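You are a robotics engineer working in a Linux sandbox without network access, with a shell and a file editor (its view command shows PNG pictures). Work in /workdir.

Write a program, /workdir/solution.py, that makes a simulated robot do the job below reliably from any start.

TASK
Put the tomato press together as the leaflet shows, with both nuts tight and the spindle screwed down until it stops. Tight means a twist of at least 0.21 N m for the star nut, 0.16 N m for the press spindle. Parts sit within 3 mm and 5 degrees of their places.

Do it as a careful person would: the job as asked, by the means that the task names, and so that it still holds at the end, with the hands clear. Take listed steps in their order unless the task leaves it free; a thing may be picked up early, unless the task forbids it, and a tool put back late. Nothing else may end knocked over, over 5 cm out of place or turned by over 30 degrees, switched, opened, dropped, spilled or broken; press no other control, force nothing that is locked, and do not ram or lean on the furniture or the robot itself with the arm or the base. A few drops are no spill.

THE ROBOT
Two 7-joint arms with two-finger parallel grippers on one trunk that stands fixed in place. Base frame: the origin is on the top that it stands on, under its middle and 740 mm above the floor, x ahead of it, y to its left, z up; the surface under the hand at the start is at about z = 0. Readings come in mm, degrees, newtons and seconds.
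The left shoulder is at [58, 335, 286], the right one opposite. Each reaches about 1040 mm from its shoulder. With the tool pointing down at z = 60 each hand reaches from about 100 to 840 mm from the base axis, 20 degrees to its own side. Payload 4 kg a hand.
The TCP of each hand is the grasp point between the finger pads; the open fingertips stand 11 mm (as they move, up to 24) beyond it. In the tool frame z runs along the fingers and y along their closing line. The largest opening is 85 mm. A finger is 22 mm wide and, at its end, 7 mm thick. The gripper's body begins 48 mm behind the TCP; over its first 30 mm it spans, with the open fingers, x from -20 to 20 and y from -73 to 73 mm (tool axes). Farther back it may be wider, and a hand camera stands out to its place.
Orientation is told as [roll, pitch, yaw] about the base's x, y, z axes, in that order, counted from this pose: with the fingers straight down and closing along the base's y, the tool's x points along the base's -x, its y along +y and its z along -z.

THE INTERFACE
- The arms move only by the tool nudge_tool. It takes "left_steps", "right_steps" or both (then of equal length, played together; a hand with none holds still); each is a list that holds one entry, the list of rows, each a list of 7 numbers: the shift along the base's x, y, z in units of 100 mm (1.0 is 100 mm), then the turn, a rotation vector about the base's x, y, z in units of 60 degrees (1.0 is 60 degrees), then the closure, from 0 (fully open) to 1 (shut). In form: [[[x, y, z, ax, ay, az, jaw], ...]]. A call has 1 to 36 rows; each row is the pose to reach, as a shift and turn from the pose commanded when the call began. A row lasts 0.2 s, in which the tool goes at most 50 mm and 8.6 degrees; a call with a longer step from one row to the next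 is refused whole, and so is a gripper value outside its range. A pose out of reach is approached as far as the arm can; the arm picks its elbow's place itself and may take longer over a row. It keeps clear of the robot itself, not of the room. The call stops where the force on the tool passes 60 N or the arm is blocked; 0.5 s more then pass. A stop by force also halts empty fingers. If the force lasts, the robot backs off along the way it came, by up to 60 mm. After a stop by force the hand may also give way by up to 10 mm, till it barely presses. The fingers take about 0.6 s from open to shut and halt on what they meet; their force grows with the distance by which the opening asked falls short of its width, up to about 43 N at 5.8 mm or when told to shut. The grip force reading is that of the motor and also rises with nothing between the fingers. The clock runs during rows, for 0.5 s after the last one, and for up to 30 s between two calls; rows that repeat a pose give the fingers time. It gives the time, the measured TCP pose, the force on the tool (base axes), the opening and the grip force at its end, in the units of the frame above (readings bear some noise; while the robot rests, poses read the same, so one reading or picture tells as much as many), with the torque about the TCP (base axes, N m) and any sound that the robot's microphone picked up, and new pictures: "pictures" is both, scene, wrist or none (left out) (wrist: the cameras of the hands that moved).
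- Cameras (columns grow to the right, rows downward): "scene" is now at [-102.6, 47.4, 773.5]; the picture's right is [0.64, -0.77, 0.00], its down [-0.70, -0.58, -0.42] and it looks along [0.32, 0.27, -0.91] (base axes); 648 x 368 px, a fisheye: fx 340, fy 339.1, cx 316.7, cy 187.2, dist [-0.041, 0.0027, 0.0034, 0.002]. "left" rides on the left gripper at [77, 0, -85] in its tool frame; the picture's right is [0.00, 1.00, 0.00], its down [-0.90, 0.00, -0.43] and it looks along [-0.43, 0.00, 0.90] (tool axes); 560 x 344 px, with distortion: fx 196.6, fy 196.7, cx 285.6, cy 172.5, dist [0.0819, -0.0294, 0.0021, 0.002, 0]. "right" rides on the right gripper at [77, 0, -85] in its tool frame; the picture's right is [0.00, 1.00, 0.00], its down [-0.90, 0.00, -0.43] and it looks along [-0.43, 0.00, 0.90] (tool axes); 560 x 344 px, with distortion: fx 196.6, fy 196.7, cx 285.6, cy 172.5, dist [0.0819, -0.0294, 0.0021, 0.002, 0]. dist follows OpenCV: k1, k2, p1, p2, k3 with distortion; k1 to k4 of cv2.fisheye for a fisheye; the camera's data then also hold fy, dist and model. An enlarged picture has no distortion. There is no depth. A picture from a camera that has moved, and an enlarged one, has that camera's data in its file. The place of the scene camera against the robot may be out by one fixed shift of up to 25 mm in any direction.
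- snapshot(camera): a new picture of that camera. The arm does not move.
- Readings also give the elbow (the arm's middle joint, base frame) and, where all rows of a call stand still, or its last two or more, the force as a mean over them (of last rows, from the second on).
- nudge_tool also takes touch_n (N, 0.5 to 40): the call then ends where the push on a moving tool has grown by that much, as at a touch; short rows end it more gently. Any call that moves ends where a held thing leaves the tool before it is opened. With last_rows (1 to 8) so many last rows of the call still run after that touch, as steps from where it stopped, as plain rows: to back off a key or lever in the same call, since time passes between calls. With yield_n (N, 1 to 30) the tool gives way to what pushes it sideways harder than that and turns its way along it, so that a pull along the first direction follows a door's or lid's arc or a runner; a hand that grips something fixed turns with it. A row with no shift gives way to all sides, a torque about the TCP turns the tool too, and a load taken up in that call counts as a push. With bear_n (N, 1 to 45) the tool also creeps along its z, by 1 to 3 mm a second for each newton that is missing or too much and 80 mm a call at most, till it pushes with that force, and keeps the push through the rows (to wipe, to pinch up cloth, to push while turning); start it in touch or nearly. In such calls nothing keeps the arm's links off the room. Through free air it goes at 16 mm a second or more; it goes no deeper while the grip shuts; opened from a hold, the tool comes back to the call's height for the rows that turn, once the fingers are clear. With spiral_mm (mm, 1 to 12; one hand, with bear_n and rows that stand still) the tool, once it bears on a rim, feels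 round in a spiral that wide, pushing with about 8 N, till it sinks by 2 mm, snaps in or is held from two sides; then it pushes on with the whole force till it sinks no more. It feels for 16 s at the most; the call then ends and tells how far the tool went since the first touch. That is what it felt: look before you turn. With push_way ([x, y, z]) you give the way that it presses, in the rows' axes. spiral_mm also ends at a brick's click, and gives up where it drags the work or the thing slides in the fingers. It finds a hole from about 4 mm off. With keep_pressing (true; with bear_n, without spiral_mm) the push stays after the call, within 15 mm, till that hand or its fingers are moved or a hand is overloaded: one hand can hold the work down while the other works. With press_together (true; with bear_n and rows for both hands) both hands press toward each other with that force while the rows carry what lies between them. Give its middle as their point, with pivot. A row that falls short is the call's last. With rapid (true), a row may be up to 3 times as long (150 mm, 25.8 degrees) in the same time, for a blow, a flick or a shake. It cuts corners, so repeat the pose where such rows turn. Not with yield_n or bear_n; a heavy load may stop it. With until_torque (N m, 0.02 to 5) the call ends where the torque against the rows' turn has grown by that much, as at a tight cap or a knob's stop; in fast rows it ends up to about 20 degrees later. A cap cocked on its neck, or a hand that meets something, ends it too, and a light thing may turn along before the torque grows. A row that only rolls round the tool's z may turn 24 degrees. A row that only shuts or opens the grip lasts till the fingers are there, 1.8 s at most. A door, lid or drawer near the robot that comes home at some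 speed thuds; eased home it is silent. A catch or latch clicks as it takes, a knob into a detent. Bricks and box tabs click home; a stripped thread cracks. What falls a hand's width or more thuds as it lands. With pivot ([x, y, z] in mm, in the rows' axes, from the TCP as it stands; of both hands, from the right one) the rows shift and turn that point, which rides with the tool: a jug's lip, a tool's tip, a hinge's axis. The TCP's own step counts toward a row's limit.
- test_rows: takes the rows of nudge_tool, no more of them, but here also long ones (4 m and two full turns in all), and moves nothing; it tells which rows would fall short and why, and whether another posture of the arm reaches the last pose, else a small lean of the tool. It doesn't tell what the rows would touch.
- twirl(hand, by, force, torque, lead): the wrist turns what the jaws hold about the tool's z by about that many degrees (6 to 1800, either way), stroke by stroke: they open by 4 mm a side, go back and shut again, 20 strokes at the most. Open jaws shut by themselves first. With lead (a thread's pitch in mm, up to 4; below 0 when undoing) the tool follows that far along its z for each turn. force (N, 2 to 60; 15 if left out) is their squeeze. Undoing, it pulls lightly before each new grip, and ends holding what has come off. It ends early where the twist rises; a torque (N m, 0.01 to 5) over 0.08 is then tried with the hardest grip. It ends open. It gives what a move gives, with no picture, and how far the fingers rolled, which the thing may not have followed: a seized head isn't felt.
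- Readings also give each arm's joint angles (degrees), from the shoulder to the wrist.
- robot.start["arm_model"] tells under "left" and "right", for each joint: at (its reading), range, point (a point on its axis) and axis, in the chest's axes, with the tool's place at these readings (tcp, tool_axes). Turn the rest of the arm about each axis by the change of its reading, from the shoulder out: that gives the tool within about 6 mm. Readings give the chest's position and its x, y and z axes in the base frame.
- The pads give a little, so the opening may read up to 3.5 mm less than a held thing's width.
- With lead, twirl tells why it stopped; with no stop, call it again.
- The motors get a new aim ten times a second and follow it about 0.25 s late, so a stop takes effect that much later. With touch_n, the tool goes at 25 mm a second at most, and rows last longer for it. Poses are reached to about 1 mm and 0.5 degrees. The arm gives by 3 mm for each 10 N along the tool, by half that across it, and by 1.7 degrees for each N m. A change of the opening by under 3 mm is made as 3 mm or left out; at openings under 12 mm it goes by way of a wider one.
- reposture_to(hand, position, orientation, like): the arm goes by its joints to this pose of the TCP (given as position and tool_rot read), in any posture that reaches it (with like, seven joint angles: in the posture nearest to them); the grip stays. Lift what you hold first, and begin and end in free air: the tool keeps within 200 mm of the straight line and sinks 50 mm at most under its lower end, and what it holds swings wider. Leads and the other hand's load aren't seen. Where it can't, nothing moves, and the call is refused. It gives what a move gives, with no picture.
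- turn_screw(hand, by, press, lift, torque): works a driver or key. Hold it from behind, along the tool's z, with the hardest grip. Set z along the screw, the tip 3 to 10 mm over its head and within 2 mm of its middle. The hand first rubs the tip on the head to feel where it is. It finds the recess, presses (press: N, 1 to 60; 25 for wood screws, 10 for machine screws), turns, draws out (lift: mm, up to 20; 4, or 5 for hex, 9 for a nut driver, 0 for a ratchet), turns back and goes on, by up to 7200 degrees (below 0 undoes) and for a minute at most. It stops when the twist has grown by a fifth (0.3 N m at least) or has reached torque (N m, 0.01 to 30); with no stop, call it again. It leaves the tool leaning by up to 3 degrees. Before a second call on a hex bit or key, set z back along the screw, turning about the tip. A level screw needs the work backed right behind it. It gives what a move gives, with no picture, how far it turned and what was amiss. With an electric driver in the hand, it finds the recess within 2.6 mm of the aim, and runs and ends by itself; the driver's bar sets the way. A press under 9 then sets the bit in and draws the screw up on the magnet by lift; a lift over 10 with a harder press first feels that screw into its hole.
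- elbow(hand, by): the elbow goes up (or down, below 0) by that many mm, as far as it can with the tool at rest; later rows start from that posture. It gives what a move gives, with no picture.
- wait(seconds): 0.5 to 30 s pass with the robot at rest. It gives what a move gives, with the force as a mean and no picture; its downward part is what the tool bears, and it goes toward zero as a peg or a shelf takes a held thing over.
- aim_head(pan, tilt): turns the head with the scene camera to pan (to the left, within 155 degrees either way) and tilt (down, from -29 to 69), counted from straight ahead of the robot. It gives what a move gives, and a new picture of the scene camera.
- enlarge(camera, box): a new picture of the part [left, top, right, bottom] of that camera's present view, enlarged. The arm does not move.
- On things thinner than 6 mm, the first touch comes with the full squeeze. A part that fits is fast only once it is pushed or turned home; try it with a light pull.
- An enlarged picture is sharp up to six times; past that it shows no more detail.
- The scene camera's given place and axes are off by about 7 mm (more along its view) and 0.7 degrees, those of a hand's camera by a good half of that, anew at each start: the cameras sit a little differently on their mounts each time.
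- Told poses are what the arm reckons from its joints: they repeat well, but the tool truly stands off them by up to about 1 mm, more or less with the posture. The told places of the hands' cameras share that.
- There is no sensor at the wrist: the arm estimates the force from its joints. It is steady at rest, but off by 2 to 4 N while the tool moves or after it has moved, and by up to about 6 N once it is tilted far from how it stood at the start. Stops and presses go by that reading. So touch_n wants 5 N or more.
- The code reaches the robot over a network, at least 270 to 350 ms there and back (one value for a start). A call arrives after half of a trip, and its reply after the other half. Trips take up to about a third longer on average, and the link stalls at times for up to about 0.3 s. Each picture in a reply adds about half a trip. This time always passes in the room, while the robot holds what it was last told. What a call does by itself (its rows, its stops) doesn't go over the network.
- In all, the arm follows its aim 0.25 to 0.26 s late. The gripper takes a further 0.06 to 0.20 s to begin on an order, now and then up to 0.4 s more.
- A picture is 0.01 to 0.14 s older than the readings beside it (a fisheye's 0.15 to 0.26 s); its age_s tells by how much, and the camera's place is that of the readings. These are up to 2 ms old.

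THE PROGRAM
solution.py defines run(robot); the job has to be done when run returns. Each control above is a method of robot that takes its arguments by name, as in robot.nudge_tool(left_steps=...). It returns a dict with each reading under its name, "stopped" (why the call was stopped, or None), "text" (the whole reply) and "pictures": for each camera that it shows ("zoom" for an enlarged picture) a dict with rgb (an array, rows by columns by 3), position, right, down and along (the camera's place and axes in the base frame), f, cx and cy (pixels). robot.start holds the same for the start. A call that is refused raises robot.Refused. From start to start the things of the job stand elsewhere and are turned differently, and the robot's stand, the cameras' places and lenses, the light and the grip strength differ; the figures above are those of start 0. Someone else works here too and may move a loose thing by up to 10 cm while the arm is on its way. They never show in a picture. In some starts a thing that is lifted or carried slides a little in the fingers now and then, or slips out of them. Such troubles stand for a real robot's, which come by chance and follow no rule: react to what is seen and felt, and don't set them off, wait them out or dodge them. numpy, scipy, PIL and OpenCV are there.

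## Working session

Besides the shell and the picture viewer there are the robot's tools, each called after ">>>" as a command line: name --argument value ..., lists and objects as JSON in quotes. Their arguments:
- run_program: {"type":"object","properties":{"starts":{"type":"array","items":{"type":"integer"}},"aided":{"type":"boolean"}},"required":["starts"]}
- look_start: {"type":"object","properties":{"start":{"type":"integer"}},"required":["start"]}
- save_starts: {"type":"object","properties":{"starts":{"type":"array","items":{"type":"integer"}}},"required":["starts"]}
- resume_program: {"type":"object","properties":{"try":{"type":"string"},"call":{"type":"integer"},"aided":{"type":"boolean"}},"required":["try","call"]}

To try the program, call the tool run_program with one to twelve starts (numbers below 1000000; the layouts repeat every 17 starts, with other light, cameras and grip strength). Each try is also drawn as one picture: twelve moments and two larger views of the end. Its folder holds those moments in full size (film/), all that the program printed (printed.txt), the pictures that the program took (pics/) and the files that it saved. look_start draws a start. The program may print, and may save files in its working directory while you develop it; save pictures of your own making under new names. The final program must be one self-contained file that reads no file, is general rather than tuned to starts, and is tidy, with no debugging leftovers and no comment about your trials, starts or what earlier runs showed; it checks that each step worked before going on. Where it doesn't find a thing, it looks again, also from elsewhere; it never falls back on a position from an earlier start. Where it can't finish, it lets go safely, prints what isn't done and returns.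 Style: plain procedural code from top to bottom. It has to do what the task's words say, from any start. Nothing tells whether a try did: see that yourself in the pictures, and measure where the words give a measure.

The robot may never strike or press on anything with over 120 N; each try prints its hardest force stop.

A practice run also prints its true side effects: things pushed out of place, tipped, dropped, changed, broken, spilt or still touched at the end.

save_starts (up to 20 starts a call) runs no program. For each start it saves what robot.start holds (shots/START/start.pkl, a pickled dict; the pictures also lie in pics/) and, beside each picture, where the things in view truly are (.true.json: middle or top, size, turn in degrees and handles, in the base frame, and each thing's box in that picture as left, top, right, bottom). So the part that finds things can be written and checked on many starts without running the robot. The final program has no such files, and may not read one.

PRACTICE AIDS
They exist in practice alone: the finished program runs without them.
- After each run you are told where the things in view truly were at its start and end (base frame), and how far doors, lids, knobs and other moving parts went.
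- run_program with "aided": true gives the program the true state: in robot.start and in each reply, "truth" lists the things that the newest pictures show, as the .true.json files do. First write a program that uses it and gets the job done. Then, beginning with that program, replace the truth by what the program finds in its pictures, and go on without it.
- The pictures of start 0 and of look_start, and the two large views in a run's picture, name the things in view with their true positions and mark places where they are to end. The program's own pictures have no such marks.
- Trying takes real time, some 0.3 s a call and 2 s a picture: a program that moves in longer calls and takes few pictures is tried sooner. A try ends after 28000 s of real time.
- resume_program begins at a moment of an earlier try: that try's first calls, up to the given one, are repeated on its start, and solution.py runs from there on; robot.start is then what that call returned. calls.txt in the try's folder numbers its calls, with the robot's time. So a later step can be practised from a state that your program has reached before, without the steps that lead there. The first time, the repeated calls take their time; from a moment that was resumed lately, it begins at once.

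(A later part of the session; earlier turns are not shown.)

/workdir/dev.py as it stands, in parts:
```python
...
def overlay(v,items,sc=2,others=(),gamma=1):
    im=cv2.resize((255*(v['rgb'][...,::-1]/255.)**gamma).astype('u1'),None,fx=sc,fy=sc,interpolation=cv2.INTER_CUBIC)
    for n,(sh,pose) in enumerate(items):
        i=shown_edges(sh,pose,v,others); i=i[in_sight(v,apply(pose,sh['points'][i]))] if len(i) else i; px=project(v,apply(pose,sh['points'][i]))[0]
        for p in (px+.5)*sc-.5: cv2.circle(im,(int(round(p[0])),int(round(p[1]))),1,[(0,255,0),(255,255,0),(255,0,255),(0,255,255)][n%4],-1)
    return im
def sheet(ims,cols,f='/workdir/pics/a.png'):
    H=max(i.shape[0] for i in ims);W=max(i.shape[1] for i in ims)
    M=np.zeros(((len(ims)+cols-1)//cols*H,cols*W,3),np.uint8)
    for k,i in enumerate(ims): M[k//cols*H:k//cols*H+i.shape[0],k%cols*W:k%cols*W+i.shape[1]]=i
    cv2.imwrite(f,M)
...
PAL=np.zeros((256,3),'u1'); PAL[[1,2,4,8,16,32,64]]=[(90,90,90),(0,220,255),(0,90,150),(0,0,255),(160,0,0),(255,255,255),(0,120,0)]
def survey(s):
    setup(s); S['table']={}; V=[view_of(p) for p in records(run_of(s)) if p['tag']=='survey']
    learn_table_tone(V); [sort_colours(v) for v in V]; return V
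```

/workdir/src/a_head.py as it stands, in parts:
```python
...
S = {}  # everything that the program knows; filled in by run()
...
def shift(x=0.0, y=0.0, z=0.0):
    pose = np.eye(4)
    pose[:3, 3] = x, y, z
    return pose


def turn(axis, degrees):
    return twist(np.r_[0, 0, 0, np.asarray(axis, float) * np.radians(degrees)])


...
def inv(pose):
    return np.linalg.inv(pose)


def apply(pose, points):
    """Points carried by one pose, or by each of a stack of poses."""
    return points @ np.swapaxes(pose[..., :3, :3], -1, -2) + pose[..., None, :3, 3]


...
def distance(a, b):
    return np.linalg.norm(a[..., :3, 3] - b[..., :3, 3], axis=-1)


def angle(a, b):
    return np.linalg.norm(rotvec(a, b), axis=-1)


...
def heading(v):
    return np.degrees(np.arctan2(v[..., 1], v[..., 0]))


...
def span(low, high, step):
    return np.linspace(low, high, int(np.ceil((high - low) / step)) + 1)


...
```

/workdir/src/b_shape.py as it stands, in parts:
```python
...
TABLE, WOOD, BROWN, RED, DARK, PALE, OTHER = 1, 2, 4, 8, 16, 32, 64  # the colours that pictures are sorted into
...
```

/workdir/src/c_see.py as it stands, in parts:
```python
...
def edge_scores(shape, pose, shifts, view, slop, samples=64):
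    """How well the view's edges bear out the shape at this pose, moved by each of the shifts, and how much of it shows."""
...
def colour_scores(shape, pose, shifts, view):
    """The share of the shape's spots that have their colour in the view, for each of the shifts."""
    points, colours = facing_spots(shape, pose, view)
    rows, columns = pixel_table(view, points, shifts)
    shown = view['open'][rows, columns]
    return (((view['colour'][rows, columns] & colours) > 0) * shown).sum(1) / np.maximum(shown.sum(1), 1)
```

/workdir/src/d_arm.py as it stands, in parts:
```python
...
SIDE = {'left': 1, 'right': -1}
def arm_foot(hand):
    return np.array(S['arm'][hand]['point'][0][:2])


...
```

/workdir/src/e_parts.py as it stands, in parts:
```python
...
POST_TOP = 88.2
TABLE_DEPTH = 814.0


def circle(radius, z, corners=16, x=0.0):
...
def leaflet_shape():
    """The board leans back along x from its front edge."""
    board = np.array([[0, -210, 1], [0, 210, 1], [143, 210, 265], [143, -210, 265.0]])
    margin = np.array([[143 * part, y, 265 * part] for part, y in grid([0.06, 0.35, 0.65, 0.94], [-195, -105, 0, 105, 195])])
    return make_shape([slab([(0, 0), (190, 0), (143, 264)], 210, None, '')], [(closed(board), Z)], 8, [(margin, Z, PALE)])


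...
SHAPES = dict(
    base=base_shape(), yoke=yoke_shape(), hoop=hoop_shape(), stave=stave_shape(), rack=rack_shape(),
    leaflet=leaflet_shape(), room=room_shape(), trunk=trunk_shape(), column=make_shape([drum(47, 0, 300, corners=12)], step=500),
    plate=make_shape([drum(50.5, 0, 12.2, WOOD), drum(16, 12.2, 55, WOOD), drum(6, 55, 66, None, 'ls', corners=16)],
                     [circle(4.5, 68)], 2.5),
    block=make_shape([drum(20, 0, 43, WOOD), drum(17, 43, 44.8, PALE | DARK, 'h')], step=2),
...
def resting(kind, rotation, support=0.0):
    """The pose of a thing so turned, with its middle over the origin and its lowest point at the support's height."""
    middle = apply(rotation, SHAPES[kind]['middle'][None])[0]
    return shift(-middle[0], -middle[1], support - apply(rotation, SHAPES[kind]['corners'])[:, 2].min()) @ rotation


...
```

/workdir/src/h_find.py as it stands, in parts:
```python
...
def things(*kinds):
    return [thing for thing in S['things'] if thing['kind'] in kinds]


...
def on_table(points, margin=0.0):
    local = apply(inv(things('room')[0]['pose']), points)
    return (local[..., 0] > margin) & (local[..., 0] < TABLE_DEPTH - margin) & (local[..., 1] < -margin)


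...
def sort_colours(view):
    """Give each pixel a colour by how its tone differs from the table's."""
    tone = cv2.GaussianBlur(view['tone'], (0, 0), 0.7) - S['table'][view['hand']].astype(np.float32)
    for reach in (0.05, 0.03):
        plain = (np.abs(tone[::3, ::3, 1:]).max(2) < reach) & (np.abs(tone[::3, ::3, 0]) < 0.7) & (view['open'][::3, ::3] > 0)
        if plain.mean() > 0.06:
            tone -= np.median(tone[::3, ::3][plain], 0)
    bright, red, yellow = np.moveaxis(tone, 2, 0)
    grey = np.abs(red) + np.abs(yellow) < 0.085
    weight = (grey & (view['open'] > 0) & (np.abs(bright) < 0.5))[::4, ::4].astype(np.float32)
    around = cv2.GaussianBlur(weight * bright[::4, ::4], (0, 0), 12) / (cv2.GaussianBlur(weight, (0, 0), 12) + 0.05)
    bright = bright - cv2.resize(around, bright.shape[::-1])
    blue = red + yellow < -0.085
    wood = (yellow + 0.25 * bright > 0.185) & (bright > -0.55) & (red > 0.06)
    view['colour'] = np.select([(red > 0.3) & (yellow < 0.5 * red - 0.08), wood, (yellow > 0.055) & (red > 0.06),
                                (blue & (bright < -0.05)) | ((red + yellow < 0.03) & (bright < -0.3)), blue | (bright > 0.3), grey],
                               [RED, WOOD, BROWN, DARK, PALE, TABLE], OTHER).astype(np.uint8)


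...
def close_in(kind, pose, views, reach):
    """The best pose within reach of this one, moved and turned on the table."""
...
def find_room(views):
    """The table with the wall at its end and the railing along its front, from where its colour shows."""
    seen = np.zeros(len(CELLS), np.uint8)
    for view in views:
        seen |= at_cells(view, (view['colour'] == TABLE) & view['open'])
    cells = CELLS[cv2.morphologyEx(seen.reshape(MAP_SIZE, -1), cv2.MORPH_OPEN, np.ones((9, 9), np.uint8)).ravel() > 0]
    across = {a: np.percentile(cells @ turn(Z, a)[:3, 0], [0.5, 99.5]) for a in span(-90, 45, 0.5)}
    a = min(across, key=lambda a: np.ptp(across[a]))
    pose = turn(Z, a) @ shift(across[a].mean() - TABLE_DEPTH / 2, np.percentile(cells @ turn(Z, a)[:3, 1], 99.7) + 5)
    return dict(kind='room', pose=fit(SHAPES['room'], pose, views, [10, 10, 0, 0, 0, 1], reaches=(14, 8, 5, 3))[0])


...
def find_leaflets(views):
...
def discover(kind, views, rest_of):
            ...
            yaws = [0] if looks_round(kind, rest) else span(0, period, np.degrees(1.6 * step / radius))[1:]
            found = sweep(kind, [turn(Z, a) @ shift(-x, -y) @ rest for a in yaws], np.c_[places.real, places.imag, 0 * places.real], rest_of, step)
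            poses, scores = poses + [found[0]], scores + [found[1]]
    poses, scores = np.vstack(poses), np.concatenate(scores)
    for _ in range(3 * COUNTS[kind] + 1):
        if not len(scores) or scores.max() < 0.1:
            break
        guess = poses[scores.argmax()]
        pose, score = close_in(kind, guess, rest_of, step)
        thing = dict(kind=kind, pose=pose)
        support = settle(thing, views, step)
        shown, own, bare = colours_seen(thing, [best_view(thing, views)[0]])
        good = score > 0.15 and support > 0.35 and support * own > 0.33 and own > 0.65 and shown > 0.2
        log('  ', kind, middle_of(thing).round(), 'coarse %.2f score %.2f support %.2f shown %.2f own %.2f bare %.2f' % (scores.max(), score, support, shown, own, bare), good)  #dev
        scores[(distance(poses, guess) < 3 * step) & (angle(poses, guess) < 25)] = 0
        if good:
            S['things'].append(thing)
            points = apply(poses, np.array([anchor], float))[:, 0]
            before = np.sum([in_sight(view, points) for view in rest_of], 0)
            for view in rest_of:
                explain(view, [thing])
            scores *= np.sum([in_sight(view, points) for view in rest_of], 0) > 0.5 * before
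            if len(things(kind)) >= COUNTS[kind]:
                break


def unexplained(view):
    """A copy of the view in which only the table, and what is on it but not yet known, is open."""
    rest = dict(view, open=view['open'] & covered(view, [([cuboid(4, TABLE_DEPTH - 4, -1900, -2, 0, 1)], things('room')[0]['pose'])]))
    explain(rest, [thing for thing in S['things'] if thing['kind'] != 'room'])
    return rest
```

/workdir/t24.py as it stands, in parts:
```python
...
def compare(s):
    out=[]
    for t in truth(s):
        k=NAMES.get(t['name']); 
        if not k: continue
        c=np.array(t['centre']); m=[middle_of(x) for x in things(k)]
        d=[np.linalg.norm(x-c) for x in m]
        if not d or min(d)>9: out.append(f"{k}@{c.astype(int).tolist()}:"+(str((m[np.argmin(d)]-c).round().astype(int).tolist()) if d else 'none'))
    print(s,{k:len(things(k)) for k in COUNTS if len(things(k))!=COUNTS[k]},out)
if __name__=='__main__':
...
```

View /workdir/pics/a.png

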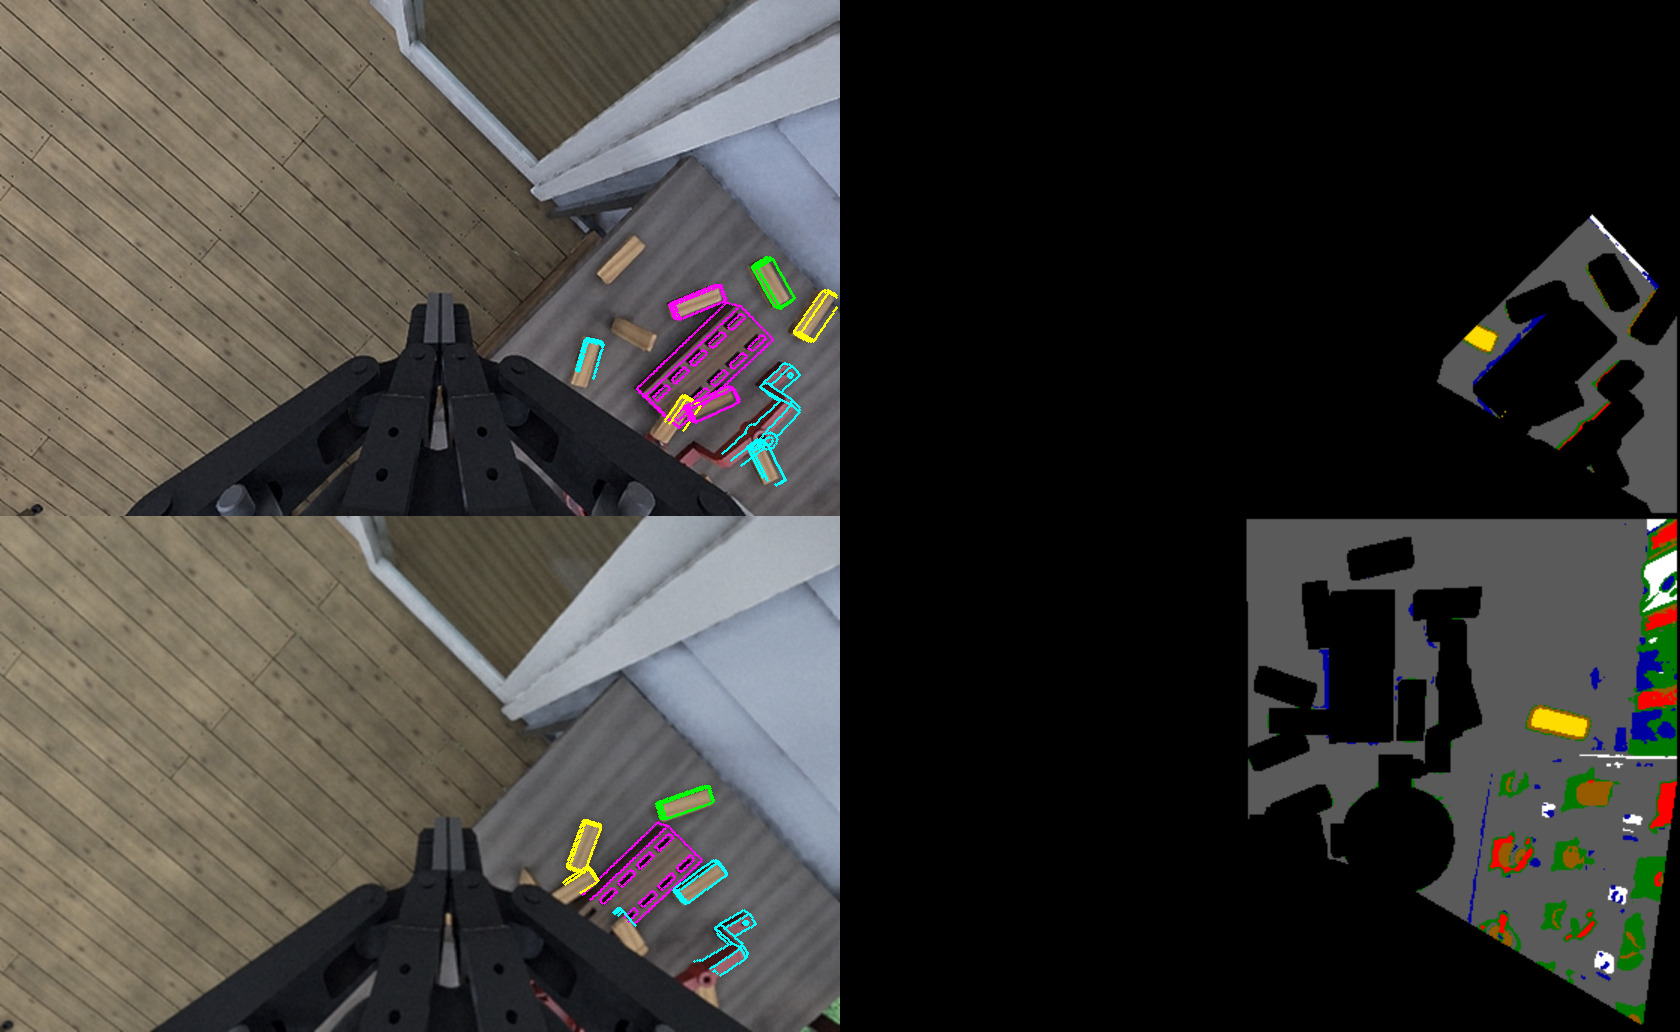

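```bash
cd /workdir && python3 - <<'E'
s=open('src/h_find.py').read()
s=s.replace("    bright = bright - cv2.resize(around, bright.shape[::-1])\n","    dim = (bright < cv2.resize(np.minimum(around, 0), bright.shape[::-1]) - 0.3) & (red + yellow < 0.03)\n")
s=s.replace("((red + yellow < 0.03) & (bright < -0.3))","dim")
a=s.index("    across = {a:"); b=s.index("    return dict(kind='room'")
s=s[:a]+'''    rears, best = np.arange(-400, 1, 3), (0, 0, 0)
    for yaw in span(-90, 45, 0.5):
        across = np.sort(cells @ turn(Z, yaw)[:3, 0])
        counts = np.searchsorted(across, rears + TABLE_DEPTH - 10) - np.searchsorted(across, rears + 10)
        best = max(best, (counts.max(), yaw, rears[counts.argmax()]))
    pose = turn(Z, best[1]) @ shift(best[2])
    local = apply(inv(pose), cells)
    pose = pose @ shift(0, np.percentile(local[(local[:, 0] > 100) & (local[:, 0] < 500), 1], 99.7) + 5)
'''+s[b:]
s=s.replace('''    local = apply(inv(things('room')[0]['pose']), points)
    return (local[..., 0] > margin) & (local[..., 0] < TABLE_DEPTH - margin) & (local[..., 1] < -margin)''','''    """Which points lie over the press's stretch of the table."""
    x, y, _ = np.moveaxis(apply(inv(things('room')[0]['pose']), points), -1, 0)
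    return (x > margin) & (x < TABLE_DEPTH - margin) & (y < -margin) & (y > margin - STRETCH)''')
s=s.replace('''        pose, score = close_in(kind, guess, rest_of, step)
        thing = dict(kind=kind, pose=pose)
''','''        scores[(distance(poses, guess) < 3 * step) & (angle(poses, guess) < 25)] = 0
        pose, score = close_in(kind, guess, rest_of, step)
        if score < 0.15:
            continue
        thing = dict(kind=kind, pose=pose)
''').replace("good = score > 0.15 and support","good = support").replace("        scores[(distance(poses, guess) < 3 * step) & (angle(poses, guess) < 25)] = 0\n        if good","        if good").replace("'coarse %.2f score","'score").replace("(scores.max(), score,","(score,")
open('src/h_find.py','w').write(s)
s=open('src/e_parts.py').read()
s=s.replace("[(margin, Z, PALE)]","[(margin, Z, PALE | DARK)]").replace("TABLE_DEPTH = 814.0\n","TABLE_DEPTH = 814.0\nSTRETCH = 1300.0  # the length of table, from the wall, that the press's parts are laid out on\n")
open('src/e_parts.py','w').write(s)
s=open('t24.py').read()
s=s.replace("    print(s,{k","    r=things('room')[0]['pose']; print(s,r[:2,3].round(),heading(r[:,0]).round(1),len(things('leaflet')),{k")
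open('t24.py','w').write(s)
E
(python3 t24.py 0 1 2 3 4 5 6 7 8 > /tmp/a.txt &  python3 t24.py 9 10 11 12 13 14 15 16 > /tmp/b.txt; wait; cat /tmp/a.txt /tmp/b.txt)
```

```text
0 [ -91. 1202.] -0.1 2 {'yoke': 0} ['yoke@[197, 1166, 32]:none']
1 [554. 965.] -45.3 1 {} ['stave@[716, 390, 14]:[5, 2, -9]']
2 [482. 964.] -45.3 1 {} []
3 [555. 892.] -45.4 1 {} []
4 [410. 891.] -45.1 1 {} ['stave@[419, 399, 30]:[-3, 3, -13]']
5 [ -93. 1117.] -0.1 2 {} ['stave@[40, 806, 5]:[2, -6, 18]']
6 [ -93. 1071.] 0.1 2 {} ['stave@[32, 511, 5]:[-1, -9, 0]']
7 [546. 967.] -44.8 1 {} []
8 [ -91. 1071.] 0.1 2 {'stave': 9} ['stave@[310, 771, 5]:[4, -31, 11]', 'stave@[101, 465, 5]:[7, -13, 10]']
9 [ -96. 1167.] 0.3 2 {} ['stave@[107, 921, 11]:[-2, -7, 9]']
10 [ -99. 1169.] 0.3 2 {'stave': 9} ['stave@[279, 1082, 5]:[-3, -11, 10]', 'stave@[113, 797, 50]:[-52, -37, 0]']
11 [ -97. 1064.] 0.1 2 {} ['stave@[313, 892, 12]:[-3, -4, 9]']
12 [ -95. 1169.] 0.2 2 {'stave': 9} ['stave@[576, 794, 5]:[-178, 50, 0]', 'nut@[52, 445, 11]:[72, 135, 0]']
13 [ -91. 1208.] -0.1 2 {} ['stave@[53, 858, 5]:[4, -10, 15]', 'stave@[303, 858, 5]:[5, -8, 0]']
14 [ -87. 1167.] -0.2 2 {'nut': 1} []
15 [484. 962.] -45.3 1 {'holder': 0} []
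16 [549. 960.] -45.0 1 {} ['stave@[566, 438, 50]:[-8, 14, 0]']
```

```bash
cd /workdir && cat > t26.py <<'E'
from dev import *
V=survey(12)
S['things']=[find_room(V),dict(kind='trunk',pose=np.eye(4))]+[dict(kind='column',pose=shift(*arm_foot(h))) for h in SIDE]; S['things']+=find_leaflets(V)
R=[unexplained(v) for v in V]
P=shift(576,794)@resting('stave',turn(Z,-105)@turn(X,90))
for v in R: print(edge_scores(SHAPES['stave'],P,np.zeros((1,3)),v,2),colour_scores(SHAPES['stave'],P,np.zeros((1,3)),v))
sheet([overlay(v,[(SHAPES['stave'],P)]+[(SHAPES['leaflet'],t['pose']) for t in things('leaflet')],1) for v in V[3:6]]+[PAL[v['colour']]*v['open'][...,None] for v in R[3:6]],3)
E
python3 t26.py
```

```text
leaflet 0.33 [ 422.78 -386.48] 0.8649294833397495
leaflet 0.35 [441.72 541.91] -6.754306151544015
(array([0.]), array([0.])) [0.]
(array([0.]), array([0.])) [0.]
(array([0.]), array([0.])) [0.]
(array([0.59]), array([1.])) [1.]
(array([0.55]), array([0.53])) [1.]
(array([0.]), array([0.])) [0.]
(array([0.]), array([0.])) [0.]
(array([0.]), array([0.])) [0.]
```

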